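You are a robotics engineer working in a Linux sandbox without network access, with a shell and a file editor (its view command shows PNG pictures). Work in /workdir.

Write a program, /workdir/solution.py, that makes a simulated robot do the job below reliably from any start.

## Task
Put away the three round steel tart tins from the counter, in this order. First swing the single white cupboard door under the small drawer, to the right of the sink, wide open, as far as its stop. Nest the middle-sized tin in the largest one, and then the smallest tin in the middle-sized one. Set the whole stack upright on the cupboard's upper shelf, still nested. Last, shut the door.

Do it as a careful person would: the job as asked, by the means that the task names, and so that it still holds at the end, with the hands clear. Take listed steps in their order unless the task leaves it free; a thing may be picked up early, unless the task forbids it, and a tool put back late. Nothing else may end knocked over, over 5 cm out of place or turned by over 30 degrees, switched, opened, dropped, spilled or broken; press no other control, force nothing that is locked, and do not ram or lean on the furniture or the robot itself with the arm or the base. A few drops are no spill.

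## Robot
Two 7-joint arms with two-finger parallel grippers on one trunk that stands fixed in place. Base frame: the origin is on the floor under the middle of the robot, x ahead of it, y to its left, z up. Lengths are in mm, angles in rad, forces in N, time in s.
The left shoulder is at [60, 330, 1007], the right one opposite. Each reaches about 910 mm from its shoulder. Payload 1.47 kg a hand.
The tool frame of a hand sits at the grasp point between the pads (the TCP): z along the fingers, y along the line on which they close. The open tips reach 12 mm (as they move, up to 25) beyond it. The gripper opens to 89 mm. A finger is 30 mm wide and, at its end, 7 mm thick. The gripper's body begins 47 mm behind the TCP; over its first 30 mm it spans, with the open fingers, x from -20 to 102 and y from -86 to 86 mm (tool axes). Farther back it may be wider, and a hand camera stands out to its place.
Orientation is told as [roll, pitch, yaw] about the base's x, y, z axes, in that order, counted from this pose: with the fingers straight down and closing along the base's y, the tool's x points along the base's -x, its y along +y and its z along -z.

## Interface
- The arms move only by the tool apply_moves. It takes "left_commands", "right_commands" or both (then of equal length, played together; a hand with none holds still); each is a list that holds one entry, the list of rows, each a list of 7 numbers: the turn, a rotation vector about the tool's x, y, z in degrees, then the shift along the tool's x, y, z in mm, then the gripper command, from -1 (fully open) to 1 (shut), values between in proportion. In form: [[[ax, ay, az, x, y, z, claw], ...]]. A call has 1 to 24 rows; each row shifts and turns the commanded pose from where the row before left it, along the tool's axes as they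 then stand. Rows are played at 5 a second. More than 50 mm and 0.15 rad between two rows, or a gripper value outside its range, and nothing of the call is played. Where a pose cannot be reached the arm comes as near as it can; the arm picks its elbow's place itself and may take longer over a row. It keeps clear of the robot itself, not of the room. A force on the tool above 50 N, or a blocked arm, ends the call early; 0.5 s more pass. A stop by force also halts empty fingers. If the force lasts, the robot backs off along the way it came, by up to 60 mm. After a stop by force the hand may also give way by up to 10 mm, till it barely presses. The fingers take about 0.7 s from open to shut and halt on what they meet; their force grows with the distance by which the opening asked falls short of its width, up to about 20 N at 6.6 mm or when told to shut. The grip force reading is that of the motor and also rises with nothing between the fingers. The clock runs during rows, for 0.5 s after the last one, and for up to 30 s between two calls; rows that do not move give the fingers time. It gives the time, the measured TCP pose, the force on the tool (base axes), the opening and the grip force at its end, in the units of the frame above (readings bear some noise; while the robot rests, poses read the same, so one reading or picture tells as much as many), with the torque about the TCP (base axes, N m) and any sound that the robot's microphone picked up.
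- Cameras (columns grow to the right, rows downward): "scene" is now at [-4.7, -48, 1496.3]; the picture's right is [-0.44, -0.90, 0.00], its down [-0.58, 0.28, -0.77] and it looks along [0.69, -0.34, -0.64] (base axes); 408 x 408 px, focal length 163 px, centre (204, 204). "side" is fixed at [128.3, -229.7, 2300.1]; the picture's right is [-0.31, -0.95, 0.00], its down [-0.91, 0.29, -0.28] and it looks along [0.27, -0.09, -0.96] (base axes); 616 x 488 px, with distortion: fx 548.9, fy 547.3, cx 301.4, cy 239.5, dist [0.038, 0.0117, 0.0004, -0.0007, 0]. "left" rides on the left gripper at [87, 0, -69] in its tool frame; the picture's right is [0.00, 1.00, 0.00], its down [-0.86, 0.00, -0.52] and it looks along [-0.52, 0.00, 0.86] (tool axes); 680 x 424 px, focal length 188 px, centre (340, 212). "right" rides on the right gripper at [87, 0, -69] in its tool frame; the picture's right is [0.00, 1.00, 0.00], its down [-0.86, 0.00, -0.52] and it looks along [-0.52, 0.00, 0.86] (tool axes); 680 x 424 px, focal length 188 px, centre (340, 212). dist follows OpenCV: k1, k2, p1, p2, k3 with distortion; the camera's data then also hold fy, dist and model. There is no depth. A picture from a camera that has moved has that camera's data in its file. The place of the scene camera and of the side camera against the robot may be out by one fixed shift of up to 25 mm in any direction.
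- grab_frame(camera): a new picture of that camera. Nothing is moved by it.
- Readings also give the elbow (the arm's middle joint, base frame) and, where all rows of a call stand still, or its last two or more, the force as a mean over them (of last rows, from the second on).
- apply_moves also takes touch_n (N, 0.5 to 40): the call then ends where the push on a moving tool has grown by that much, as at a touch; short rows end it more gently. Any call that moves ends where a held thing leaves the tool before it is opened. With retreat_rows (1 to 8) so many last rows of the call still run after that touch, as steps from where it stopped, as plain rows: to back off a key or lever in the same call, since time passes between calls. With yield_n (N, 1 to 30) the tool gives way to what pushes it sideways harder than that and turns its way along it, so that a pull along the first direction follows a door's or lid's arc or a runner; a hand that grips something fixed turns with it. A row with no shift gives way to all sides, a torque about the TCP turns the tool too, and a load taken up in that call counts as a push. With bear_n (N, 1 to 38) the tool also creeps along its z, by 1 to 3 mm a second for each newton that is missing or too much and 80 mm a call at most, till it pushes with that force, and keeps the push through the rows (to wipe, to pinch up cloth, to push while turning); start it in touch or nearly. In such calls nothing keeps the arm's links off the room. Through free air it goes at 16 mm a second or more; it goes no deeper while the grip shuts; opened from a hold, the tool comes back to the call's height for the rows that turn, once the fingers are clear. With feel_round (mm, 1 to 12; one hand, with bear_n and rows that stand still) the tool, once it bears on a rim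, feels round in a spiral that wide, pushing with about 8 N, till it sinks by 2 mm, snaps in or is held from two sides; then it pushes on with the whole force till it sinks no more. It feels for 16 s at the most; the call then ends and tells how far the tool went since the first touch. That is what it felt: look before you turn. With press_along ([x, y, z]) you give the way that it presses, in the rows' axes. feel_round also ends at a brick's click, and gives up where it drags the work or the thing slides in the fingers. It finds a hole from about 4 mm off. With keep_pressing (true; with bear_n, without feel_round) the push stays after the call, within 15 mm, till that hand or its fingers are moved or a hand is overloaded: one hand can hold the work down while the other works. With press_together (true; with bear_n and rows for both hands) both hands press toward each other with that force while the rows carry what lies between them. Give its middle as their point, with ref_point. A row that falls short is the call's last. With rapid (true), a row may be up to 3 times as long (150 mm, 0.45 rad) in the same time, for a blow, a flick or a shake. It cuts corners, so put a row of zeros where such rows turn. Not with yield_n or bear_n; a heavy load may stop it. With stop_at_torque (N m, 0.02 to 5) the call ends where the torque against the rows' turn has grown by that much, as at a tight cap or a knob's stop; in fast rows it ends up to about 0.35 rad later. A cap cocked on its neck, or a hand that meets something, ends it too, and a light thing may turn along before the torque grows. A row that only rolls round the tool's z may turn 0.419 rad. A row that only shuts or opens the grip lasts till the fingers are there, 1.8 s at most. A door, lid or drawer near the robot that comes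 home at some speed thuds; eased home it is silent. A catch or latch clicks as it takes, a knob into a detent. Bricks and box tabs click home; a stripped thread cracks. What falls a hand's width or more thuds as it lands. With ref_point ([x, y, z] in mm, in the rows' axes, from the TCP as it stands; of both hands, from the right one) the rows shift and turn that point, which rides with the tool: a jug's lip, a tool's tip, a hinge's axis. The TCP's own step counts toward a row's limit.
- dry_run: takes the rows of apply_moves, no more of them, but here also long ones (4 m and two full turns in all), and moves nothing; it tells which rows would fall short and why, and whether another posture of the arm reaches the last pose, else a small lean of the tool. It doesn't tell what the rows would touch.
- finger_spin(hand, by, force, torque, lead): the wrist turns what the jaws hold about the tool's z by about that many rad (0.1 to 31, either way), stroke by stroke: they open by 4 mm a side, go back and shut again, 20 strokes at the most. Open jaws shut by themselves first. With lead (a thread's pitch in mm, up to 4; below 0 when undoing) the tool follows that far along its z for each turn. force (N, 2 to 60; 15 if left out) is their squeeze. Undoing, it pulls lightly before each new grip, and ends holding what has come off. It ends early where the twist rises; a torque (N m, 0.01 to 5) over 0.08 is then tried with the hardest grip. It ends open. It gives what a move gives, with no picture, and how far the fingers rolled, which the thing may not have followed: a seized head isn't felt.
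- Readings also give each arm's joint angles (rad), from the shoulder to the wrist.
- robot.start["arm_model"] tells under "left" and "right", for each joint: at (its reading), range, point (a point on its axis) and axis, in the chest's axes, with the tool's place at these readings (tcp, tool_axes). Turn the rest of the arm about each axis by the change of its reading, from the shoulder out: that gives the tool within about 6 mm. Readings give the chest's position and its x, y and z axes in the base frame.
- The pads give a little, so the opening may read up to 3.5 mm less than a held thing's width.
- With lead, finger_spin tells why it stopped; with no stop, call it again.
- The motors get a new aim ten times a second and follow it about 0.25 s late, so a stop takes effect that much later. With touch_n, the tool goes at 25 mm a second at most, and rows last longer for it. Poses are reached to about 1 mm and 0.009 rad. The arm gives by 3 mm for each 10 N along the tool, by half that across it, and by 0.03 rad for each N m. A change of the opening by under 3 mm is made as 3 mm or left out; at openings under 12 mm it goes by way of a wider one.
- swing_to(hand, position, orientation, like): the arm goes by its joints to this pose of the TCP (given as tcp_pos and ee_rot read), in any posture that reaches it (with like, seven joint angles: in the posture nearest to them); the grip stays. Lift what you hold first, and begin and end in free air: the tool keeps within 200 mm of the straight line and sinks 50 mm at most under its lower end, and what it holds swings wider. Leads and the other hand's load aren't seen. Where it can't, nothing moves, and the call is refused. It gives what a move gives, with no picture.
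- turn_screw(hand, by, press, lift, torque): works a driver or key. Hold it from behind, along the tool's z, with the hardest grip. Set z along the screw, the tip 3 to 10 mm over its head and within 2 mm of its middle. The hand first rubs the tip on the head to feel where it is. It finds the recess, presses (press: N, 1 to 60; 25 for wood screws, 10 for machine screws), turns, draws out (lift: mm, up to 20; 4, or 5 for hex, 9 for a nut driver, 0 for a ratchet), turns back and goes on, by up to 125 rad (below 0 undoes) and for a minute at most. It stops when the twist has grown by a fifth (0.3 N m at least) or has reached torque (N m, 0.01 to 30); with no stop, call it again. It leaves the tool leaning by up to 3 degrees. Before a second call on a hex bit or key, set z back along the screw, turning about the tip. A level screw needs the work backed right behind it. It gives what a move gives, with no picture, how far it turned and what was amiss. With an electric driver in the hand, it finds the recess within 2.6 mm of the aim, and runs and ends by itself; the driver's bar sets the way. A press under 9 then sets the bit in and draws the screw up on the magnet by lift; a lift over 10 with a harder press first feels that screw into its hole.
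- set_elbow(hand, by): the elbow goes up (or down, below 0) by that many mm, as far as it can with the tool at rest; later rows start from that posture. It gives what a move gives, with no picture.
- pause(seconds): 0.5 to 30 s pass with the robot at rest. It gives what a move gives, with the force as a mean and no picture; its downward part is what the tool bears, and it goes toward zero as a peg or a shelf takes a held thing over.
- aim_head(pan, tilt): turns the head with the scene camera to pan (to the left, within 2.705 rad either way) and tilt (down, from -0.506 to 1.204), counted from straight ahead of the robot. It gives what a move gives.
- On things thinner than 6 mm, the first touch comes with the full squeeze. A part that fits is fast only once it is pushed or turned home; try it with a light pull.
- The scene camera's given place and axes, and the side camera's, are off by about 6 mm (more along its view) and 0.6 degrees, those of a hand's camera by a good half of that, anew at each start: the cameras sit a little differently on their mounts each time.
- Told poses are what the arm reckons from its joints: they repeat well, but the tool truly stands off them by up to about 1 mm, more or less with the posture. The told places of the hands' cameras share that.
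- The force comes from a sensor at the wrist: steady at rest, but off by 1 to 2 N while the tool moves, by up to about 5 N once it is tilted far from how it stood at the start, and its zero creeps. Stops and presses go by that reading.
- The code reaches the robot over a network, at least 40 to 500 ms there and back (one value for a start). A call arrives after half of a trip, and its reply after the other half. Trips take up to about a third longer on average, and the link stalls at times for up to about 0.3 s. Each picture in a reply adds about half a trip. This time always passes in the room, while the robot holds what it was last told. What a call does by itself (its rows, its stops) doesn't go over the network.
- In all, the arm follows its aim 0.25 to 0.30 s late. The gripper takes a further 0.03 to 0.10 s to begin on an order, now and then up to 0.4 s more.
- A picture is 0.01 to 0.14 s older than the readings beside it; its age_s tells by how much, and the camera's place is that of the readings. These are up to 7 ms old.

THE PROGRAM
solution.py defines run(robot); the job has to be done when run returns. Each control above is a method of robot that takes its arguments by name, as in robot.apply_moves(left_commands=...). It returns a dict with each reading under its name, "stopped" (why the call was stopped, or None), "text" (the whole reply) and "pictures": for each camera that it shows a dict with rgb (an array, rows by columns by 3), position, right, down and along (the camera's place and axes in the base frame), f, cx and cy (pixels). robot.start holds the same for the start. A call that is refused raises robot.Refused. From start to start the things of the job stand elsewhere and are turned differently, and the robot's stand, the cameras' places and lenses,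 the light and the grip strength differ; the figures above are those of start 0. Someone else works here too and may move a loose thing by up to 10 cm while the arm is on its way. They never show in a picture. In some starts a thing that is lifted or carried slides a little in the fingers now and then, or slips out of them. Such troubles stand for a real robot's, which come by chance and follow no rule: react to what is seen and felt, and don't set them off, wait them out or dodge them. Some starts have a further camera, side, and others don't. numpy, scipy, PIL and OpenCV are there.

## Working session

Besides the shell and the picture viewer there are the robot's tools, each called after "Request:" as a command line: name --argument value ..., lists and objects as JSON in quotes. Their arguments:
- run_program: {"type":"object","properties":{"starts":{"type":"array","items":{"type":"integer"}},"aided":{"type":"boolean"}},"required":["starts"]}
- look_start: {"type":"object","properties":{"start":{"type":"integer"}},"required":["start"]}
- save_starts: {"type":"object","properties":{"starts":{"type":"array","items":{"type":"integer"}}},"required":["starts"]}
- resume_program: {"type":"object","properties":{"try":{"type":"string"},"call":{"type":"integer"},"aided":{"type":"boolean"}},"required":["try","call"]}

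Start 0 reads:
time_s: 0.0
left_tcp_pos: [319.9, -21.2, 1236.4]
left_ee_rot: [0.0, -0.002, -0.002]
left_ft_force: [0.0, 0.0, 0.0]
left_moment: [0.0, 0.0, 0.0]
left_opening: 88.7
left_gripper_force: 0.1
left_joint angles: [0.763, 0.033, 0.18, 1.206, -0.007, 1.902, -2.204]
left_elbow: [98.1, 281.0, 1298.1]
right_tcp_pos: [324.8, -372.4, 1195.7]
right_ee_rot: [-0.002, 0.0, 0.002]
right_ft_force: [0.0, 0.0, 0.0]
right_moment: [0.0, 0.0, 0.0]
right_opening: 88.7
right_gripper_force: 0.0
right_joint angles: [-1.061, -0.724, 0.456, 1.883, 0.312, 1.911, 2.538]
right_elbow: [3.1, -180.1, 1258.1]
chest position: [-0.1, -0.1, 1007.0]
chest axes: [[1.0, 0.0, 0.0], [0.0, 1.0, 0.0], [0.0, 0.0, 1.0]]
head pan, tilt: [-0.459, 0.7]
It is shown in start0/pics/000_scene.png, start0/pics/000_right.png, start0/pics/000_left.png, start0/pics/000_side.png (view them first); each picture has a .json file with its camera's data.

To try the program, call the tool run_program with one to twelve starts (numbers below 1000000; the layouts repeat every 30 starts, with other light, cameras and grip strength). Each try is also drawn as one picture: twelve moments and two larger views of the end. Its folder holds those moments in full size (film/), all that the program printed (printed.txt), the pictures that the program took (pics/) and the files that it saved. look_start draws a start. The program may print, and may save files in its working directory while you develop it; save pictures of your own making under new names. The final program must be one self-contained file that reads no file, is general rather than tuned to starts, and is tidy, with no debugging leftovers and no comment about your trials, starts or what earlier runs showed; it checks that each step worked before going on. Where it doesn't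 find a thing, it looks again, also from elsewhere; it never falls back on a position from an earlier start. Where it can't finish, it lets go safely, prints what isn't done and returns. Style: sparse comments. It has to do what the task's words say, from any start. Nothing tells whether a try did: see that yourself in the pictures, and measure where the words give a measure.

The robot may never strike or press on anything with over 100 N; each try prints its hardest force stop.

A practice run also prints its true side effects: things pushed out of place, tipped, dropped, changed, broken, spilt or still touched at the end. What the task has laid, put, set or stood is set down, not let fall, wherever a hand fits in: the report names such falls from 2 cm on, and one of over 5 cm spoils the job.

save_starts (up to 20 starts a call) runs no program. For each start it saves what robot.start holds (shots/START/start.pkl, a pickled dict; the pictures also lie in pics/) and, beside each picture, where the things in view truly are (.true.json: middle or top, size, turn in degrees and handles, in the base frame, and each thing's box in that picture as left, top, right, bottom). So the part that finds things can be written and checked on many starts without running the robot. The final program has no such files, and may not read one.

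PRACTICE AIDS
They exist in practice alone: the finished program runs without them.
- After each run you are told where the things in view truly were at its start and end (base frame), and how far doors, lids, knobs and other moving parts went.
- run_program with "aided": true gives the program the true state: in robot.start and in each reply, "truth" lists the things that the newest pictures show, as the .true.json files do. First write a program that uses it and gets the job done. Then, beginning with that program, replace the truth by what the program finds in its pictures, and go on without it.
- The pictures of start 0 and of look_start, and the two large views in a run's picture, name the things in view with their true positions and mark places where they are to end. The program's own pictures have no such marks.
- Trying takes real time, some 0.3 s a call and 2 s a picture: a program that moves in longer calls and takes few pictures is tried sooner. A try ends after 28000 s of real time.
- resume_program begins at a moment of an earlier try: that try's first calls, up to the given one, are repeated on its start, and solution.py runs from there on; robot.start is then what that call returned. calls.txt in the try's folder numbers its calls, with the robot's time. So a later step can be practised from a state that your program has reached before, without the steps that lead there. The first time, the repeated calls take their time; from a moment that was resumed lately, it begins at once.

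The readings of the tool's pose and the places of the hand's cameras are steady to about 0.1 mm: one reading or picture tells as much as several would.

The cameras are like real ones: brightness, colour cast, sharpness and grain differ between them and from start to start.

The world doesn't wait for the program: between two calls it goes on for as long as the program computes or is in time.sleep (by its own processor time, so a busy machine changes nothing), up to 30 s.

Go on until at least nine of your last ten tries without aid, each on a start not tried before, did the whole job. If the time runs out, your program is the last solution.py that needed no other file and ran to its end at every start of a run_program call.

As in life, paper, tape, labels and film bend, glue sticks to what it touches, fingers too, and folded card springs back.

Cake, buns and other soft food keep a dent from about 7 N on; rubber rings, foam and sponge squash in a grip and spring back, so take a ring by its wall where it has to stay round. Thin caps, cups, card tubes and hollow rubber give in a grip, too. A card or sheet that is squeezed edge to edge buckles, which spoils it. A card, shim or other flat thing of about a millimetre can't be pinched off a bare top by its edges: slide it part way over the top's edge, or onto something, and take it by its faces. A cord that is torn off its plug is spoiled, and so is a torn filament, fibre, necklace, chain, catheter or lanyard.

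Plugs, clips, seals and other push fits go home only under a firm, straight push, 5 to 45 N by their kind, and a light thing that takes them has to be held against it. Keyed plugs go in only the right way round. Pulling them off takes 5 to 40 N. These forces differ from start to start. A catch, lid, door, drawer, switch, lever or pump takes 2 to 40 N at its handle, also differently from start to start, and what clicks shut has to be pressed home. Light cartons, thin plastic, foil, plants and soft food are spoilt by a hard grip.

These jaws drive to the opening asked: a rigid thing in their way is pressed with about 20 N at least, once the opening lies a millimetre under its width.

```bash
cd /workdir; ls -laR . | head -50; cat start0/pics/*.json; nproc; python3 -c "import cv2,scipy,numpy,sys;print(cv2.__version__,scipy.__version__,numpy.__version__,sys.version)"
```

```text
.:
total 16
drwxr-xr-x  4 agent agent 4096 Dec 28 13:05 .
drwxr-xr-x 22 root  root  4096 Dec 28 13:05 ..
drwxr-xr-x  2 agent agent 4096 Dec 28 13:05 pics
drwxr-xr-x  3 agent agent 4096 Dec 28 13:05 start0

./pics:
total 8
drwxr-xr-x 2 agent agent 4096 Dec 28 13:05 .
drwxr-xr-x 4 agent agent 4096 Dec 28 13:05 ..

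./start0:
total 12
drwxr-xr-x 3 agent agent 4096 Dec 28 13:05 .
drwxr-xr-x 4 agent agent 4096 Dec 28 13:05 ..
drwxr-xr-x 2 agent agent 4096 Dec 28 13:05 pics

./start0/pics:
total 1512
drwxr-xr-x 2 agent agent   4096 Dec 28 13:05 .
drwxr-xr-x 3 agent agent   4096 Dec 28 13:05 ..
-rw-r--r-- 1 agent agent    192 Jan  1  1970 000_left.json
-rw-r--r-- 1 agent agent 344494 Jan  1  1970 000_left.png
-rw-r--r-- 1 agent agent    196 Jan  1  1970 000_right.json
-rw-r--r-- 1 agent agent 498681 Jan  1  1970 000_right.png
-rw-r--r-- 1 agent agent    194 Jan  1  1970 000_scene.json
-rw-r--r-- 1 agent agent 249204 Jan  1  1970 000_scene.png
-rw-r--r-- 1 agent agent    275 Jan  1  1970 000_side.json
-rw-r--r-- 1 agent agent 424724 Jan  1  1970 000_side.png
{"position": [232.6, -20.9, 1304.9], "right": [-0.0004, 1.0, -0.001], "down": [0.856, 0.0009, 0.5169], "along": [0.5169, -0.0006, -0.856], "f": 187.7, "cx": 340.0, "cy": 212.0, "age_s": 0.017}{"position": [238.3, -371.4, 1264.3], "right": [-0.0031, 1.0, -0.0026], "down": [0.8564, 0.0039, 0.5163], "along": [0.5163, -0.0006, -0.8564], "f": 187.7, "cx": 340.0, "cy": 212.0, "age_s": 0.046}{"position": [-4.7, -48.0, 1496.3], "right": [-0.4425, -0.8968, 0.0], "down": [-0.5775, 0.2849, -0.7651], "along": [0.6861, -0.3385, -0.644], "f": 162.6, "cx": 204.0, "cy": 204.0, "age_s": 0.04}{"position": [128.3, -229.7, 2300.1], "right": [-0.3071, -0.9517, 0.0], "down": [-0.9138, 0.2949, -0.2794], "along": [0.2659, -0.0858, -0.9602], "f": 548.9, "cx": 301.4, "cy": 239.5, "fy": 547.3, "dist": [0.038, 0.0117, 0.0004, -0.0007, 0], "model": "radial", "age_s": 0.023}2
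4.12.0 1.16.1 2.3.5 3.13.15 (main, Aug  5 2026, 12:25:43) [GCC 15.3.0]
```

View /workdir/start0/pics/000_scene.png

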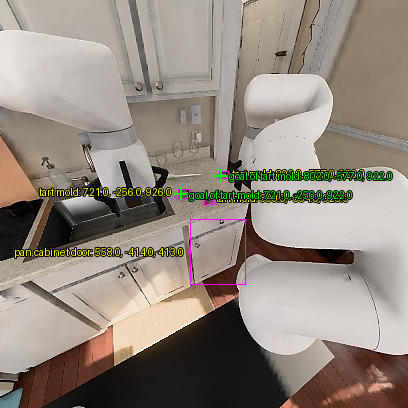

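View /workdir/start0/pics/000_right.png

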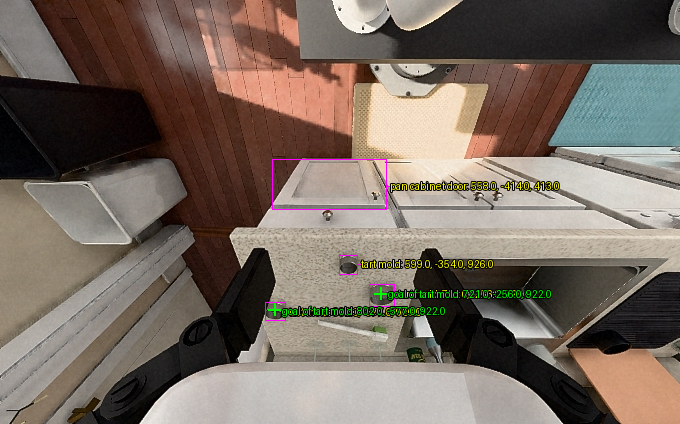

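View /workdir/start0/pics/000_left.png

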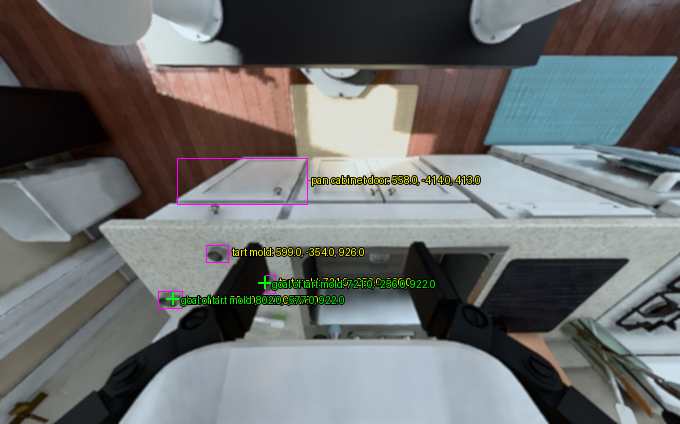

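View /workdir/start0/pics/000_side.png

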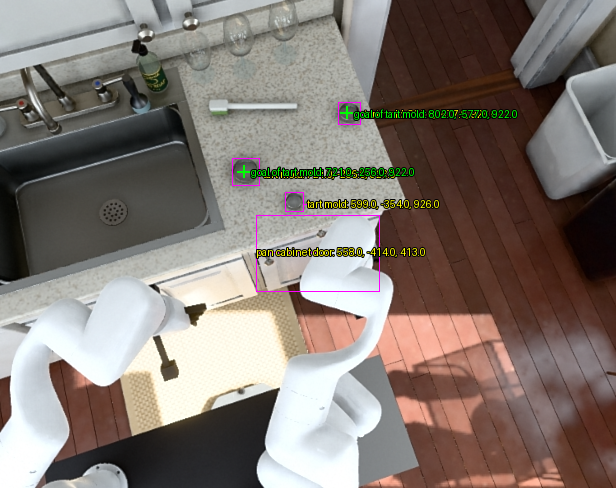

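Request:
save_starts --starts '[0,1,2,3,4,5,6,7,8,9,10,11,12,13,14,15,16,17,18,19]'

```text
shots/0: start.pkl, pics/000_scene.true.json, pics/000_right.true.json, pics/000_left.true.json, pics/000_side.true.json
shots/1: start.pkl, pics/000_scene.true.json, pics/000_right.true.json, pics/000_left.true.json, pics/000_side.true.json
shots/2: start.pkl, pics/000_scene.true.json, pics/000_right.true.json, pics/000_left.true.json, pics/000_side.true.json
shots/3: start.pkl, pics/000_scene.true.json, pics/000_right.true.json, pics/000_left.true.json, pics/000_side.true.json
shots/4: start.pkl, pics/000_scene.true.json, pics/000_right.true.json, pics/000_left.true.json, pics/000_side.true.json
shots/5: start.pkl, pics/000_scene.true.json, pics/000_right.true.json, pics/000_left.true.json, pics/000_side.true.json
shots/6: start.pkl, pics/000_scene.true.json, pics/000_right.true.json, pics/000_left.true.json, pics/000_side.true.json
shots/7: start.pkl, pics/000_scene.true.json, pics/000_right.true.json, pics/000_left.true.json, pics/000_side.true.json
shots/8: start.pkl, pics/000_scene.true.json, pics/000_right.true.json, pics/000_left.true.json, pics/000_side.true.json
shots/9: start.pkl, pics/000_scene.true.json, pics/000_right.true.json, pics/000_left.true.json, pics/000_side.true.json
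shots/10: start.pkl, pics/000_scene.true.json, pics/000_right.true.json, pics/000_left.true.json, pics/000_side.true.json
shots/11: start.pkl, pics/000_scene.true.json, pics/000_right.true.json, pics/000_left.true.json, pics/000_side.true.json
shots/12: start.pkl, pics/000_scene.true.json, pics/000_right.true.json, pics/000_left.true.json, pics/000_side.true.json
shots/13: start.pkl, pics/000_scene.true.json, pics/000_right.true.json, pics/000_left.true.json, pics/000_side.true.json
shots/14: start.pkl, pics/000_scene.true.json, pics/000_right.true.json, pics/000_left.true.json, pics/000_side.true.json
shots/15: start.pkl, pics/000_scene.true.json, pics/000_right.true.json, pics/000_left.true.json, pics/000_side.true.json
shots/16: start.pkl, pics/000_scene.true.json, pics/000_right.true.json, pics/000_left.true.json, pics/000_side.true.json
shots/17: start.pkl, pics/000_scene.true.json, pics/000_right.true.json, pics/000_left.true.json, pics/000_side.true.json
shots/18: start.pkl, pics/000_scene.true.json, pics/000_right.true.json, pics/000_left.true.json, pics/000_side.true.json
shots/19: start.pkl, pics/000_scene.true.json, pics/000_right.true.json, pics/000_left.true.json, pics/000_side.true.json
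```

Request:
save_starts --starts '[20,21,22,23,24,25,26,27,28,29]'

```text
shots/20: start.pkl, pics/000_scene.true.json, pics/000_right.true.json, pics/000_left.true.json, pics/000_side.true.json
shots/21: start.pkl, pics/000_scene.true.json, pics/000_right.true.json, pics/000_left.true.json, pics/000_side.true.json
shots/22: start.pkl, pics/000_scene.true.json, pics/000_right.true.json, pics/000_left.true.json, pics/000_side.true.json
shots/23: start.pkl, pics/000_scene.true.json, pics/000_right.true.json, pics/000_left.true.json, pics/000_side.true.json
shots/24: start.pkl, pics/000_scene.true.json, pics/000_right.true.json, pics/000_left.true.json, pics/000_side.true.json
shots/25: start.pkl, pics/000_scene.true.json, pics/000_right.true.json, pics/000_left.true.json, pics/000_side.true.json
shots/26: start.pkl, pics/000_scene.true.json, pics/000_right.true.json, pics/000_left.true.json, pics/000_side.true.json
shots/27: start.pkl, pics/000_scene.true.json, pics/000_right.true.json, pics/000_left.true.json, pics/000_side.true.json
shots/28: start.pkl, pics/000_scene.true.json, pics/000_right.true.json, pics/000_left.true.json, pics/000_side.true.json
shots/29: start.pkl, pics/000_scene.true.json, pics/000_right.true.json, pics/000_left.true.json, pics/000_side.true.json
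```

```bash
cd /workdir; ls shots/0 shots/0/pics; cat shots/0/pics/000_right.true.json; echo; cat shots/0/pics/000_side.true.json; python3 -c "
import pickle
d=pickle.load(open('shots/0/start.pkl','rb'))
for k,v in d.items():
    if k=='pictures':
        for c,p in v.items(): print(c,{a:(b if a!='rgb' else b.shape) for a,b in p.items()})
    else: print(k,':',v)
"
```

```text
shots/0:
pics
start.pkl

shots/0/pics:
000_left.json
000_left.png
000_left.true.json
000_right.json
000_right.png
000_right.true.json
000_scene.json
000_scene.png
000_scene.true.json
000_side.json
000_side.png
000_side.true.json
{"time_s": 0.0, "things": [{"name": "pan cabinet door", "centre": [558.0, -414.0, 413.0], "handles": [[527.0, -248.0, 660.0]], "moves": "turns", "axis": [0.0, 0.0, 1.0], "pivot": [550.0, -608.0, 125.0], "now": 0.0, "shut_open": [0.0, 105.0], "box": [272, 159, 386, 209]}, {"name": "tart mold", "centre": [802.0, -577.0, 926.0], "size": [56.0, 56.0, 22.0], "yaw": -162.0, "tilt": 0, "foot_top_z": [915.0, 937.0], "box": [265, 302, 285, 320]}, {"name": "tart mold", "centre": [721.0, -256.0, 926.0], "size": [68.0, 68.0, 22.0], "yaw": 44.0, "tilt": 0, "foot_top_z": [915.0, 937.0], "box": [369, 284, 394, 306]}, {"name": "tart mold", "centre": [599.0, -354.0, 926.0], "size": [44.0, 44.0, 22.0], "yaw": -112.0, "tilt": 0, "foot_top_z": [915.0, 937.0], "box": [339, 255, 357, 274]}]}
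{"time_s": 0.0, "things": [{"name": "pan cabinet door", "centre": [558.0, -414.0, 413.0], "handles": [[527.0, -248.0, 660.0]], "moves": "turns", "axis": [0.0, 0.0, 1.0], "pivot": [550.0, -608.0, 125.0], "now": 0.0, "shut_open": [0.0, 105.0], "box": [256, 215, 379, 291]}, {"name": "tart mold", "centre": [802.0, -577.0, 926.0], "size": [56.0, 56.0, 22.0], "yaw": -162.0, "tilt": 0, "foot_top_z": [915.0, 937.0], "box": [338, 102, 360, 124]}, {"name": "tart mold", "centre": [721.0, -256.0, 926.0], "size": [68.0, 68.0, 22.0], "yaw": 44.0, "tilt": 0, "foot_top_z": [915.0, 937.0], "box": [232, 158, 259, 185]}, {"name": "tart mold", "centre": [599.0, -354.0, 926.0], "size": [44.0, 44.0, 22.0], "yaw": -112.0, "tilt": 0, "foot_top_z": [915.0, 937.0], "box": [285, 192, 303, 211]}]}stopped : None
text : time_s: 0.0
left_tcp_pos: [319.9, -21.2, 1236.4]
left_ee_rot: [0.0, -0.002, -0.002]
left_ft_force: [0.0, 0.0, 0.0]
left_moment: [0.0, 0.0, 0.0]
left_opening: 88.7
left_gripper_force: 0.1
left_joint angles: [0.763, 0.033, 0.18, 1.206, -0.007, 1.902, -2.204]
left_elbow: [98.1, 281.0, 1298.1]
right_tcp_pos: [324.8, -372.4, 1195.7]
right_ee_rot: [-0.002, 0.0, 0.002]
right_ft_force: [0.0, 0.0, 0.0]
right_moment: [0.0, 0.0, 0.0]
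right_opening: 88.7
right_gripper_force: 0.0
right_joint angles: [-1.061, -0.724, 0.456, 1.883, 0.312, 1.911, 2.538]
right_elbow: [3.1, -180.1, 1258.1]
chest position: [-0.1, -0.1, 1007.0]
chest axes: [[1.0, 0.0, 0.0], [0.0, 1.0, 0.0], [0.0, 0.0, 1.0]]
head pan, tilt: [-0.459, 0.7]
time_s : 0.0
left_tcp_pos : [319.9, -21.2, 1236.4]
left_ee_rot : [0.0, -0.002, -0.002]
left_ft_force : [0.0, 0.0, 0.0]
left_moment : [0.0, 0.0, 0.0]
left_opening : 88.7
left_gripper_force : 0.1
left_joint angles : [0.763, 0.033, 0.18, 1.206, -0.007, 1.902, -2.204]
left_elbow : [98.1, 281.0, 1298.1]
right_tcp_pos : [324.8, -372.4, 1195.7]
right_ee_rot : [-0.002, 0.0, 0.002]
right_ft_force : [0.0, 0.0, 0.0]
right_moment : [0.0, 0.0, 0.0]
right_opening : 88.7
right_gripper_force : 0.0
right_joint angles : [-1.061, -0.724, 0.456, 1.883, 0.312, 1.911, 2.538]
right_elbow : [3.1, -180.1, 1258.1]
chest position : [-0.1, -0.1, 1007.0]
chest axes : [[1.0, 0.0, 0.0], [0.0, 1.0, 0.0], [0.0, 0.0, 1.0]]
head pan, tilt : [-0.459, 0.7]
scene {'position': array([  -4.7,  -48. , 1496.3]), 'right': array([-0.4425, -0.8968,  0.    ]), 'down': array([-0.5775,  0.2849, -0.7651]), 'along': array([ 0.6861, -0.3385, -0.644 ]), 'f': 162.6, 'cx': 204.0, 'cy': 204.0, 'age_s': 0.04, 'rgb': (408, 408, 3)}
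right {'position': array([ 238.3, -371.4, 1264.3]), 'right': array([-0.0031,  1.    , -0.0026]), 'down': array([0.8564, 0.0039, 0.5163]), 'along': array([ 5.163e-01, -6.000e-04, -8.564e-01]), 'f': 187.7, 'cx': 340.0, 'cy': 212.0, 'age_s': 0.046, 'rgb': (424, 680, 3)}
left {'position': array([ 232.6,  -20.9, 1304.9]), 'right': array([-4.e-04,  1.e+00, -1.e-03]), 'down': array([0.856 , 0.0009, 0.5169]), 'along': array([ 5.169e-01, -6.000e-04, -8.560e-01]), 'f': 187.7, 'cx': 340.0, 'cy': 212.0, 'age_s': 0.017, 'rgb': (424, 680, 3)}
side {'position': array([ 128.3, -229.7, 2300.1]), 'right': array([-0.3071, -0.9517,  0.    ]), 'down': array([-0.9138,  0.2949, -0.2794]), 'along': array([ 0.2659, -0.0858, -0.9602]), 'f': 548.9, 'cx': 301.4, 'cy': 239.5, 'fy': 547.3, 'dist': array([ 0.038 ,  0.0117,  0.0004, -0.0007,  0.    ]), 'model': 'radial', 'age_s': 0.023, 'rgb': (488, 616, 3)}
arm_model : {'left': {'at': [0.76201, 0.03368, 0.1789, 1.20515, -0.00698, 1.90206, -2.20418], 'range': [[-3.05433, 3.05433], [-2.02458, 2.05949], [-3.05433, 3.05433], [-0.05236, 3.15905], [-3.05433, 3.05433], [-1.65806, 3.10669], [-3.05433, 3.05433]], 'point': [[60.0, 330.0, 0.0], [60.0, 330.0, 0.0], [67.1, 323.2, 292.8], [98.0, 280.8, 291.1], [274.8, 40.3, 476.1], [274.8, 40.3, 476.1], [319.8, -21.1, 379.2]], 'axis': [[0.0, 0.0, -1.0], [0.6904, 0.7235, 0.0], [-0.0244, 0.0233, -0.9994], [0.808, 0.5891, -0.006], [-0.5584, 0.7626, -0.3264], [0.8067, 0.5909, 0.0005], [-0.0011, 0.0006, 1.0]], 'slides': [False, False, False, False, False, False, False], 'tcp': [319.9, -21.2, 229.4], 'tool_axes': [[-1.0, 0.0011, -0.0011], [0.0011, 1.0, -0.0006], [0.0011, -0.0006, -1.0]]}, 'right': {'at': [-1.06168, -0.72396, 0.45518, 1.88251, 0.31276, 1.91183, 2.53823], 'range': [[-3.05433, 3.05433], [-2.02458, 2.05949],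 [-3.05433, 3.05433], [-0.05236, 3.15905], [-3.05433, 3.05433], [-1.65806, 3.10669], [-3.05433, 3.05433]], 'point': [[60.0, -330.0, 0.0], [60.0, -330.0, 0.0], [-34.6, -160.5, 219.5], [2.8, -180.1, 250.7], [261.9, -328.8, 435.4], [261.9, -328.8, 435.4], [324.6, -372.0, 338.6]], 'axis': [[0.0, 0.0, 1.0], [0.8732, 0.4873, 0.0], [-0.3228, 0.5784, 0.7491], [0.6238, 0.7253, -0.2913], [0.7765, -0.5327, 0.3366], [0.5661, 0.8243, -0.0017], [0.0008, -0.0026, -1.0]], 'slides': [False, False, False, False, False, False, False], 'tcp': [324.7, -372.4, 188.8], 'tool_axes': [[-1.0, -0.0016, -0.0008], [-0.0016, 1.0, -0.0026], [0.0008, -0.0026, -1.0]]}}
```

```bash
cd /workdir; cat > /tmp/summ.py <<'E'
import pickle,json,glob,numpy as np
for s in range(30):
    d=pickle.load(open(f'shots/{s}/start.pkl','rb'))
    th={}
    for f in glob.glob(f'shots/{s}/pics/*.true.json'):
        for t in json.load(open(f))['things']:
            th[(t['name'],tuple(t['centre']))]=t
    door=[t for t in th.values() if 'door' in t['name']]
    tins=sorted([t for t in th.values() if 'door' not in t['name']],key=lambda t:-t['size'][0])
    dd=door[0]
    h=np.array(dd['handles'][0]);p=np.array(dd['pivot'])
    print(s,list(d['pictures']),'H',h,'P',p,'ang %.1f'%np.degrees(np.arctan2(h[0]-p[0],h[1]-p[1])),'r %.1f'%np.hypot(*(h-p)[:2]),dd['now'],dd['shut_open'],'chest',d['chest position'])
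    print('    ',[(t['name'][:4],t['centre'],t['size'],t['tilt']) for t in tins])
    print('    ',d['left_tcp_pos'],d['left_ee_rot'],d['right_tcp_pos'],d['right_ee_rot'],d['head pan, tilt'],[ (c,p['f'],p['rgb'].shape[:2]) for c,p in d['pictures'].items()])
E
python3 /tmp/summ.py
```

```text
0 ['scene', 'right', 'left', 'side'] H [ 527. -248.  660.] P [ 550. -608.  125.] ang -3.7 r 360.7 0.0 [0.0, 105.0] chest [-0.1, -0.1, 1007.0]
     [('tart', [721.0, -256.0, 926.0], [68.0, 68.0, 22.0], 0), ('tart', [802.0, -577.0, 926.0], [56.0, 56.0, 22.0], 0), ('tart', [599.0, -354.0, 926.0], [44.0, 44.0, 22.0], 0)]
     [319.9, -21.2, 1236.4] [0.0, -0.002, -0.002] [324.8, -372.4, 1195.7] [-0.002, 0.0, 0.002] [-0.459, 0.7] [('scene', 162.6, (408, 408)), ('right', 187.7, (424, 680)), ('left', 187.7, (424, 680)), ('side', 548.9, (488, 616))]
1 ['scene', 'right', 'left', 'side'] H [ 477. -298.  660.] P [ 500. -658.  125.] ang -3.7 r 360.7 0.0 [0.0, 105.0] chest [-0.1, 0.0, 1007.0]
     [('tart', [686.0, -472.0, 926.0], [68.0, 68.0, 22.0], 0), ('tart', [498.0, -446.0, 926.0], [56.0, 56.0, 22.0], 0), ('tart', [711.0, -346.0, 926.0], [44.0, 44.0, 22.0], 0)]
     [390.7, -23.0, 1128.0] [0.0, 0.0, 0.0] [353.9, -419.9, 1149.2] [0.0, 0.0, 0.0] [-0.841, 0.7] [('scene', 189.0, (408, 408)), ('right', 187.7, (424, 680)), ('left', 187.7, (424, 680)), ('side', 631.8, (488, 616))]
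2 ['scene', 'right', 'left', 'side'] H [577. 552. 660.] P [600. 192. 125.] ang -3.7 r 360.7 0.0 [0.0, 105.0] chest [0.2, -0.1, 1006.9]
     [('tart', [621.0, 403.0, 926.0], [68.0, 68.0, 22.0], 0), ('tart', [637.0, 257.0, 926.0], [56.0, 56.0, 22.0], 0), ('tart', [729.0, 315.0, 926.0], [44.0, 44.0, 22.0], 0)]
     [359.5, 464.5, 1161.9] [0.002, 0.0, 0.002] [389.1, 45.2, 1127.7] [-0.002, 0.001, -0.001] [0.459, 0.756] [('scene', 167.3, (408, 408)), ('right', 187.7, (424, 680)), ('left', 187.7, (424, 680)), ('side', 461.7, (488, 616))]
3 ['scene', 'right', 'left', 'side'] H [627. 252. 660.] P [ 650. -108.  125.] ang -3.7 r 360.7 0.0 [0.0, 105.0] chest [-0.0, -0.1, 1007.0]
     [('tart', [763.0, 266.0, 926.0], [68.0, 68.0, 22.0], 0), ('tart', [776.0, -63.0, 926.0], [56.0, 56.0, 22.0], 0), ('tart', [842.0, 106.0, 926.0], [44.0, 44.0, 22.0], 0)]
     [330.2, 209.9, 1238.9] [0.0, -0.002, -0.002] [386.9, -60.6, 1216.6] [0.0, 0.0, 0.0] [0.045, 0.836] [('scene', 153.7, (408, 408)), ('right', 187.7, (424, 680)), ('left', 187.7, (424, 680)), ('side', 536.0, (488, 616))]
4 ['scene', 'right', 'left', 'side'] H [ 527. -248.  660.] P [ 550. -608.  125.] ang -3.7 r 360.7 0.0 [0.0, 105.0] chest [0.2, 0.2, 1007.0]
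     [('tart', [719.0, -377.0, 926.0], [68.0, 68.0, 22.0], 0), ('tart', [617.0, -578.0, 926.0], [56.0, 56.0, 22.0], 0), ('tart', [586.0, -444.0, 926.0], [44.0, 44.0, 22.0], 0)]
     [389.0, -47.4, 1127.4] [-0.002, 0.0, 0.0] [370.4, -543.2, 1158.0] [0.0, 0.0, 0.0] [-0.742, 0.829] [('scene', 193.6, (408, 408)), ('right', 187.7, (424, 680)), ('left', 187.7, (424, 680)), ('side', 553.7, (488, 616))]
5 ['scene', 'right', 'left', 'side'] H [ 577. -198.  660.] P [ 600. -558.  125.] ang -3.7 r 360.7 0.0 [0.0, 105.0] chest [0.2, 0.0, 1007.1]
     [('tart', [750.0, -259.0, 926.0], [68.0, 68.0, 22.0], 0), ('tart', [780.0, -481.0, 926.0], [56.0, 56.0, 22.0], 0), ('tart', [708.0, -167.0, 926.0], [44.0, 44.0, 22.0], 0)]
     [507.6, -73.0, 1128.0] [0.0, 0.0, 0.0] [346.1, -366.7, 1174.9] [0.0, 0.0, 0.0] [-0.555, 0.866] [('scene', 198.1, (408, 408)), ('right', 187.7, (424, 680)), ('left', 187.7, (424, 680)), ('side', 560.3, (488, 616))]
6 ['scene', 'right', 'left', 'side'] H [577. 102. 660.] P [ 600. -258.  125.] ang -3.7 r 360.7 0.0 [0.0, 105.0] chest [-0.2, -0.1, 1006.8]
     [('tart', [761.0, -219.0, 926.0], [68.0, 68.0, 22.0], 0), ('tart', [719.0, 49.0, 926.0], [56.0, 56.0, 22.0], 0), ('tart', [824.0, 33.0, 926.0], [44.0, 44.0, 22.0], 0)]
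     [364.3, 143.3, 1185.2] [0.0, -0.002, 0.0] [332.1, -207.6, 1169.6] [0.0, 0.0, 0.0] [-0.192, 0.97] [('scene', 168.5, (408, 408)), ('right', 187.7, (424, 680)), ('left', 187.7, (424, 680)), ('side', 576.7, (488, 616))]
7 ['scene', 'right', 'left', 'side'] H [477. 197. 660.] P [748. -41. 125.] ang -48.7 r 360.7 0.0 [0.0, 105.0] chest [0.0, 0.0, 1007.0]
     [('tart', [696.0, 335.0, 926.0], [68.0, 68.0, 22.0], 0), ('tart', [767.0, 6.0, 926.0], [56.0, 56.0, 22.0], 0), ('tart', [482.0, 253.0, 926.0], [44.0, 44.0, 22.0], 0)]
     [333.6, 205.0, 1194.9] [0.0, 0.0, 0.002] [317.2, -42.0, 1246.3] [-0.004, 0.002, 0.003] [0.084, 0.785] [('scene', 175.6, (408, 408)), ('right', 187.7, (424, 680)), ('left', 187.7, (424, 680)), ('side', 379.1, (488, 616))]
8 ['scene', 'right', 'left', 'side'] H [548. 198. 660.] P [819. -41. 125.] ang -48.6 r 361.3 0.0 [0.0, 105.0] chest [-0.0, -0.0, 1007.2]
     [('tart', [754.0, 331.0, 926.0], [68.0, 68.0, 22.0], 0), ('tart', [684.0, 142.0, 926.0], [56.0, 56.0, 22.0], 0), ('tart', [604.0, 313.0, 926.0], [44.0, 44.0, 22.0], 0)]
     [348.5, 303.7, 1162.3] [0.002, 0.0, 0.001] [382.8, -81.0, 1206.2] [0.0, 0.0, 0.002] [0.026, 0.871] [('scene', 196.4, (408, 408)), ('right', 187.7, (424, 680)), ('left', 187.7, (424, 680)), ('side', 381.1, (488, 616))]
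9 ['scene', 'right', 'left', 'side'] H [ 577. -198.  660.] P [ 600. -558.  125.] ang -3.7 r 360.7 0.0 [0.0, 105.0] chest [0.1, -0.0, 1007.1]
     [('tart', [752.0, -240.0, 926.0], [68.0, 68.0, 22.0], 0), ('tart', [644.0, -553.0, 926.0], [56.0, 56.0, 22.0], 0), ('tart', [591.0, -272.0, 926.0], [44.0, 44.0, 22.0], 0)]
     [316.3, -52.4, 1180.5] [-0.002, -0.002, -0.002] [394.8, -419.2, 1199.7] [-0.002, -0.002, 0.0] [-0.702, 0.691] [('scene', 169.5, (408, 408)), ('right', 187.7, (424, 680)), ('left', 187.7, (424, 680)), ('side', 658.1, (488, 616))]
10 ['scene', 'right', 'left', 'side'] H [577. 202. 660.] P [ 600. -158.  125.] ang -3.7 r 360.7 0.0 [0.0, 105.0] chest [-0.1, 0.0, 1007.0]
     [('tart', [647.0, 207.0, 926.0], [68.0, 68.0, 22.0], 0), ('tart', [787.0, 23.0, 926.0], [56.0, 56.0, 22.0], 0), ('tart', [826.0, 252.0, 926.0], [44.0, 44.0, 22.0], 0)]
     [315.9, 231.2, 1172.5] [0.0, 0.0, 0.0] [314.4, -58.7, 1229.7] [0.0, -0.001, 0.002] [-0.038, 0.834] [('scene', 205.5, (408, 408)), ('right', 187.7, (424, 680)), ('left', 187.7, (424, 680)), ('side', 424.7, (488, 616))]
11 ['scene', 'right', 'left', 'side'] H [477. 339. 660.] P [748. 101. 125.] ang -48.7 r 360.7 0.0 [0.0, 105.0] chest [0.0, 0.1, 1006.8]
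     [('tart', [628.0, 433.0, 926.0], [68.0, 68.0, 22.0], 0), ('tart', [749.0, 330.0, 926.0], [56.0, 56.0, 22.0], 0), ('tart', [578.0, 345.0, 926.0], [44.0, 44.0, 22.0], 0)]
     [360.8, 381.6, 1210.5] [0.0, -0.002, 0.0] [391.2, -3.9, 1163.6] [0.0, 0.002, 0.002] [0.278, 0.944] [('scene', 154.4, (408, 408)), ('right', 187.7, (424, 680)), ('left', 187.7, (424, 680)), ('side', 574.8, (488, 616))]
12 ['scene', 'right', 'left', 'side'] H [477. 197. 660.] P [748. -41. 125.] ang -48.7 r 360.7 0.0 [0.0, 105.0] chest [-0.0, -0.2, 1007.1]
     [('tart', [681.0, 369.0, 926.0], [68.0, 68.0, 22.0], 0), ('tart', [772.0, 55.0, 926.0], [56.0, 56.0, 22.0], 0), ('tart', [741.0, 279.0, 926.0], [44.0, 44.0, 22.0], 0)]
     [330.4, 210.7, 1236.5] [0.0, 0.0, 0.002] [310.7, -80.4, 1246.4] [-0.002, 0.0, -0.002] [0.002, 0.859] [('scene', 177.7, (408, 408)), ('right', 187.7, (424, 680)), ('left', 187.7, (424, 680)), ('side', 557.8, (488, 616))]
13 ['scene', 'right', 'left', 'side'] H [577. 302. 660.] P [600. -58. 125.] ang -3.7 r 360.7 0.0 [0.0, 105.0] chest [-0.1, -0.0, 1007.0]
     [('tart', [674.0, 209.0, 926.0], [68.0, 68.0, 22.0], 0), ('tart', [792.0, 232.0, 926.0], [56.0, 56.0, 22.0], 0), ('tart', [696.0, 300.0, 926.0], [44.0, 44.0, 22.0], 0)]
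     [366.9, 282.2, 1188.7] [0.0, 0.0, 0.0] [320.3, -9.4, 1236.6] [0.0, 0.0, -0.002] [0.154, 0.894] [('scene', 171.0, (408, 408)), ('right', 187.7, (424, 680)), ('left', 187.7, (424, 680)), ('side', 397.3, (488, 616))]
14 ['scene', 'right', 'left', 'side'] H [ 527. -248.  660.] P [ 550. -608.  125.] ang -3.7 r 360.7 0.0 [0.0, 105.0] chest [-0.0, -0.0, 1007.0]
     [('tart', [688.0, -580.0, 926.0], [68.0, 68.0, 22.0], 0), ('tart', [571.0, -534.0, 926.0], [56.0, 56.0, 22.0], 0), ('tart', [720.0, -246.0, 926.0], [44.0, 44.0, 22.0], 0)]
     [386.5, -62.8, 1127.9] [0.0, 0.0, 0.0] [336.9, -473.3, 1228.0] [0.0, 0.0, -0.002] [-0.604, 0.724] [('scene', 199.1, (408, 408)), ('right', 187.7, (424, 680)), ('left', 187.7, (424, 680)), ('side', 522.5, (488, 616))]
15 ['scene', 'right', 'left', 'side'] H [477. 197. 660.] P [748. -41. 125.] ang -48.7 r 360.7 0.0 [0.0, 105.0] chest [-0.2, 0.1, 1006.8]
     [('tart', [482.0, 244.0, 926.0], [68.0, 68.0, 22.0], 0), ('tart', [750.0, 120.0, 926.0], [56.0, 56.0, 22.0], 0), ('tart', [595.0, 334.0, 926.0], [44.0, 44.0, 22.0], 0)]
     [311.8, 236.7, 1223.6] [0.0, 0.0, 0.0] [317.9, -37.3, 1166.5] [0.0, -0.002, 0.002] [0.23, 0.859] [('scene', 175.3, (408, 408)), ('right', 187.7, (424, 680)), ('left', 187.7, (424, 680)), ('side', 551.7, (488, 616))]
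16 ['scene', 'right', 'left', 'side'] H [577. 202. 660.] P [ 600. -158.  125.] ang -3.7 r 360.7 0.0 [0.0, 105.0] chest [0.1, 0.0, 1006.8]
     [('tart', [621.0, 231.0, 926.0], [68.0, 68.0, 22.0], 0), ('tart', [822.0, 87.0, 926.0], [56.0, 56.0, 22.0], 0), ('tart', [786.0, 242.0, 926.0], [44.0, 44.0, 22.0], 0)]
     [299.8, 252.6, 1209.9] [0.0, -0.002, 0.0] [318.0, -38.2, 1254.9] [-0.002, 0.001, 0.0] [0.298, 0.883] [('scene', 169.0, (408, 408)), ('right', 187.7, (424, 680)), ('left', 187.7, (424, 680)), ('side', 658.1, (488, 616))]
17 ['scene', 'right', 'left', 'side'] H [798. -18. 660.] P [ 560. -288.  125.] ang 41.4 r 359.9 0.0 [0.0, 105.0] chest [-0.1, -0.1, 1006.9]
     [('tart', [639.0, -276.0, 926.0], [68.0, 68.0, 22.0], 0), ('tart', [747.0, -379.0, 926.0], [56.0, 56.0, 22.0], 0), ('tart', [837.0, -148.0, 926.0], [44.0, 44.0, 22.0], 0)]
     [391.2, 19.3, 1168.7] [0.0, 0.0, 0.0] [403.9, -279.7, 1193.3] [0.0, 0.0, 0.0] [-0.054, 0.84] [('scene', 191.0, (408, 408)), ('right', 187.7, (424, 680)), ('left', 187.7, (424, 680)), ('side', 452.9, (488, 616))]
18 ['scene', 'right', 'left', 'side'] H [692. -53. 660.] P [ 454. -324.  125.] ang 41.3 r 360.7 0.0 [0.0, 105.0] chest [-0.1, 0.0, 1007.2]
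     [('tart', [687.0, -259.0, 926.0], [68.0, 68.0, 22.0], 0), ('tart', [734.0, -478.0, 926.0], [56.0, 56.0, 22.0], 0), ('tart', [770.0, -84.0, 926.0], [44.0, 44.0, 22.0], 0)]
     [391.2, 10.0, 1158.8] [0.0, 0.0, 0.0] [339.6, -313.9, 1170.2] [0.002, -0.002, 0.0] [-0.185, 0.89] [('scene', 164.4, (408, 408)), ('right', 187.7, (424, 680)), ('left', 187.7, (424, 680)), ('side', 360.3, (488, 616))]
19 ['scene', 'right', 'left', 'side'] H [627. 152. 660.] P [ 650. -208.  125.] ang -3.7 r 360.7 0.0 [0.0, 105.0] chest [-0.1, 0.1, 1007.0]
     [('tart', [659.0, -176.0, 926.0], [68.0, 68.0, 22.0], 0), ('tart', [824.0, -194.0, 926.0], [56.0, 56.0, 22.0], 0), ('tart', [680.0, -25.0, 926.0], [44.0, 44.0, 22.0], 0)]
     [382.7, 82.9, 1201.6] [0.0, 0.0, -0.002] [325.2, -217.5, 1201.0] [0.002, 0.0, 0.0] [0.134, 0.956] [('scene', 162.3, (408, 408)), ('right', 187.7, (424, 680)), ('left', 187.7, (424, 680)), ('side', 647.9, (488, 616))]
20 ['scene', 'right', 'left', 'side'] H [ 527. -248.  660.] P [ 550. -608.  125.] ang -3.7 r 360.7 0.0 [0.0, 105.0] chest [-0.1, 0.0, 1007.0]
     [('tart', [722.0, -341.0, 926.0], [68.0, 68.0, 22.0], 0), ('tart', [673.0, -575.0, 926.0], [56.0, 56.0, 22.0], 0), ('tart', [593.0, -441.0, 926.0], [44.0, 44.0, 22.0], 0)]
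     [316.3, -51.6, 1204.9] [0.0, 0.0, 0.0] [324.1, -408.2, 1252.1] [-0.001, 0.0, 0.0] [-0.548, 0.745] [('scene', 186.2, (408, 408)), ('right', 187.7, (424, 680)), ('left', 187.7, (424, 680)), ('side', 658.1, (488, 616))]
21 ['scene', 'right', 'left', 'side'] H [477. 339. 660.] P [748. 100. 125.] ang -48.6 r 361.3 0.0 [0.0, 105.0] chest [-0.1, -0.1, 1006.7]
     [('tart', [612.0, 436.0, 926.0], [68.0, 68.0, 22.0], 0), ('tart', [622.0, 267.0, 926.0], [56.0, 56.0, 22.0], 0), ('tart', [700.0, 396.0, 926.0], [44.0, 44.0, 22.0], 0)]
     [320.7, 453.3, 1183.6] [0.0, 0.0, 0.0] [319.3, 25.3, 1199.9] [0.0, 0.0, 0.0] [0.213, 0.84] [('scene', 197.1, (408, 408)), ('right', 187.7, (424, 680)), ('left', 187.7, (424, 680)), ('side', 576.7, (488, 616))]
22 ['scene', 'right', 'left', 'side'] H [577.   2. 660.] P [ 600. -358.  125.] ang -3.7 r 360.7 0.0 [0.0, 105.0] chest [0.1, 0.1, 1007.0]
     [('tart', [710.0, -216.0, 926.0], [68.0, 68.0, 22.0], 0), ('tart', [666.0, -51.0, 926.0], [56.0, 56.0, 22.0], 0), ('tart', [719.0, 34.0, 926.0], [44.0, 44.0, 22.0], 0)]
     [377.6, 104.3, 1202.7] [0.0, 0.0, 0.0] [314.3, -232.9, 1180.6] [0.0, 0.002, 0.0] [-0.131, 0.92] [('scene', 155.9, (408, 408)), ('right', 187.7, (424, 680)), ('left', 187.7, (424, 680)), ('side', 551.1, (488, 616))]
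23 ['scene', 'right', 'left', 'side'] H [477. 197. 660.] P [748. -41. 125.] ang -48.7 r 360.7 0.0 [0.0, 105.0] chest [0.1, -0.1, 1007.1]
     [('tart', [681.0, 314.0, 926.0], [68.0, 68.0, 22.0], 0), ('tart', [741.0, 170.0, 926.0], [56.0, 56.0, 22.0], 0), ('tart', [599.0, 371.0, 926.0], [44.0, 44.0, 22.0], 0)]
     [322.1, 222.9, 1179.4] [0.0, 0.0, 0.002] [379.7, -94.9, 1181.9] [0.0, 0.0, 0.002] [0.042, 0.74] [('scene', 182.2, (408, 408)), ('right', 187.7, (424, 680)), ('left', 187.7, (424, 680)), ('side', 594.2, (488, 616))]
24 ['scene', 'right', 'left', 'side'] H [728.  53. 660.] P [ 489. -218.  125.] ang 41.4 r 361.3 0.0 [0.0, 105.0] chest [0.0, 0.0, 1007.0]
     [('tart', [561.0, -198.0, 926.0], [68.0, 68.0, 22.0], 0), ('tart', [690.0, -246.0, 926.0], [56.0, 56.0, 22.0], 0), ('tart', [684.0, -90.0, 926.0], [44.0, 44.0, 22.0], 0)]
     [370.7, 123.6, 1215.1] [0.002, 0.0, -0.005] [324.5, -220.1, 1244.1] [0.002, 0.003, 0.0] [0.058, 1.016] [('scene', 162.0, (408, 408)), ('right', 187.7, (424, 680)), ('left', 187.7, (424, 680)), ('side', 608.0, (488, 616))]
25 ['scene', 'right', 'left', 'side'] H [577. 102. 660.] P [ 600. -258.  125.] ang -3.7 r 360.7 0.0 [0.0, 105.0] chest [-0.2, 0.1, 1006.9]
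     [('tart', [627.0, -37.0, 926.0], [68.0, 68.0, 22.0], 0), ('tart', [646.0, -268.0, 926.0], [56.0, 56.0, 22.0], 0), ('tart', [844.0, 162.0, 926.0], [44.0, 44.0, 22.0], 0)]
     [366.3, 138.2, 1240.9] [0.0, 0.0, 0.0] [359.9, -154.6, 1201.5] [0.0, 0.002, 0.0] [-0.265, 0.812] [('scene', 167.2, (408, 408)), ('right', 187.7, (424, 680)), ('left', 187.7, (424, 680)), ('side', 511.6, (488, 616))]
26 ['scene', 'right', 'left', 'side'] H [577. 552. 660.] P [600. 192. 125.] ang -3.7 r 360.7 0.0 [0.0, 105.0] chest [0.1, 0.1, 1007.0]
     [('tart', [598.0, 245.0, 926.0], [68.0, 68.0, 22.0], 0), ('tart', [806.0, 449.0, 926.0], [56.0, 56.0, 22.0], 0), ('tart', [786.0, 576.0, 926.0], [44.0, 44.0, 22.0], 0)]
     [361.7, 376.5, 1156.6] [0.0, 0.0, -0.002] [320.3, 2.4, 1181.6] [0.0, 0.0, 0.0] [0.543, 0.874] [('scene', 207.6, (408, 408)), ('right', 187.7, (424, 680)), ('left', 187.7, (424, 680)), ('side', 658.1, (488, 616))]
27 ['scene', 'right', 'left', 'side'] H [ 602. -527.  660.] P [ 242. -550.  125.] ang 86.3 r 360.7 0.0 [0.0, 105.0] chest [0.0, 0.1, 1007.1]
     [('tart', [643.0, -579.0, 926.0], [68.0, 68.0, 22.0], 0), ('tart', [318.0, -745.0, 926.0], [56.0, 56.0, 22.0], 0), ('tart', [564.0, -701.0, 926.0], [44.0, 44.0, 22.0], 0)]
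     [314.9, -58.1, 1179.7] [0.0, 0.0, 0.0] [357.0, -524.8, 1172.9] [0.0, 0.0, 0.0] [-0.784, 0.908] [('scene', 180.5, (408, 408)), ('right', 187.7, (424, 680)), ('left', 187.7, (424, 680)), ('side', 545.8, (488, 616))]
28 ['scene', 'right', 'left', 'side'] H [627. 252. 660.] P [ 650. -108.  125.] ang -3.7 r 360.7 0.0 [0.0, 105.0] chest [-0.1, -0.1, 1007.0]
     [('tart', [852.0, 44.0, 926.0], [68.0, 68.0, 22.0], 0), ('tart', [752.0, -68.0, 926.0], [56.0, 56.0, 22.0], 0), ('tart', [672.0, 276.0, 926.0], [44.0, 44.0, 22.0], 0)]
     [343.7, 187.1, 1252.9] [-0.002, 0.0, 0.0] [364.8, -143.4, 1218.3] [0.0, 0.0, 0.0] [-0.059, 0.852] [('scene', 186.2, (408, 408)), ('right', 187.7, (424, 680)), ('left', 187.7, (424, 680)), ('side', 522.7, (488, 616))]
29 ['scene', 'right', 'left', 'side'] H [577. 102. 660.] P [ 600. -258.  125.] ang -3.7 r 360.7 0.0 [0.0, 105.0] chest [-0.1, 0.1, 1007.0]
     [('tart', [635.0, 154.0, 926.0], [68.0, 68.0, 22.0], 0), ('tart', [806.0, -161.0, 926.0], [56.0, 56.0, 22.0], 0), ('tart', [850.0, 53.0, 926.0], [44.0, 44.0, 22.0], 0)]
     [367.2, 135.9, 1194.8] [-0.002, 0.0, 0.0] [345.2, -184.3, 1174.1] [0.0, 0.0, 0.0] [-0.019, 0.852] [('scene', 174.6, (408, 408)), ('right', 187.7, (424, 680)), ('left', 187.7, (424, 680)), ('side', 375.9, (488, 616))]
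```

```bash
cd /workdir; mkdir -p dev view; cat > dev/mont.py <<'E'
import sys,cv2,numpy as np
def mont(files,cols,out,scale=1.0,labels=None):
    ims=[cv2.imread(f) if isinstance(f,str) else f for f in files]
    ims=[cv2.resize(i,None,fx=scale,fy=scale,interpolation=cv2.INTER_AREA if scale<1 else cv2.INTER_CUBIC) for i in ims]
    h=max(i.shape[0] for i in ims);w=max(i.shape[1] for i in ims)
    rows=(len(ims)+cols-1)//cols
    M=np.zeros((rows*h,cols*w,3),np.uint8)
    for k,i in enumerate(ims):
        i=i.copy()
        if labels: cv2.putText(i,str(labels[k]),(4,16),0,0.55,(0,255,255),2)
        M[k//cols*h:k//cols*h+i.shape[0],k%cols*w:k%cols*w+i.shape[1]]=i
    cv2.imwrite(out,M)
if __name__=='__main__':
    mont(sys.argv[4:],int(sys.argv[1]),sys.argv[3],float(sys.argv[2]),[f.split('/')[-1] for f in sys.argv[4:]])
E
python3 -c "
import sys;sys.path.insert(0,'dev')
from mont import mont
S=[1,2,3,7,11,17,18,24,27]
mont([f'shots/{s}/pics/000_side.png' for s in S],3,'view/a.png',1,S)
mont([f'shots/{s}/pics/000_right.png' for s in S],3,'view/b.png',1,S)
mont([f'shots/{s}/pics/000_scene.png' for s in S],3,'view/c.png',1.3,S)
"
```

```text
(no output)
```

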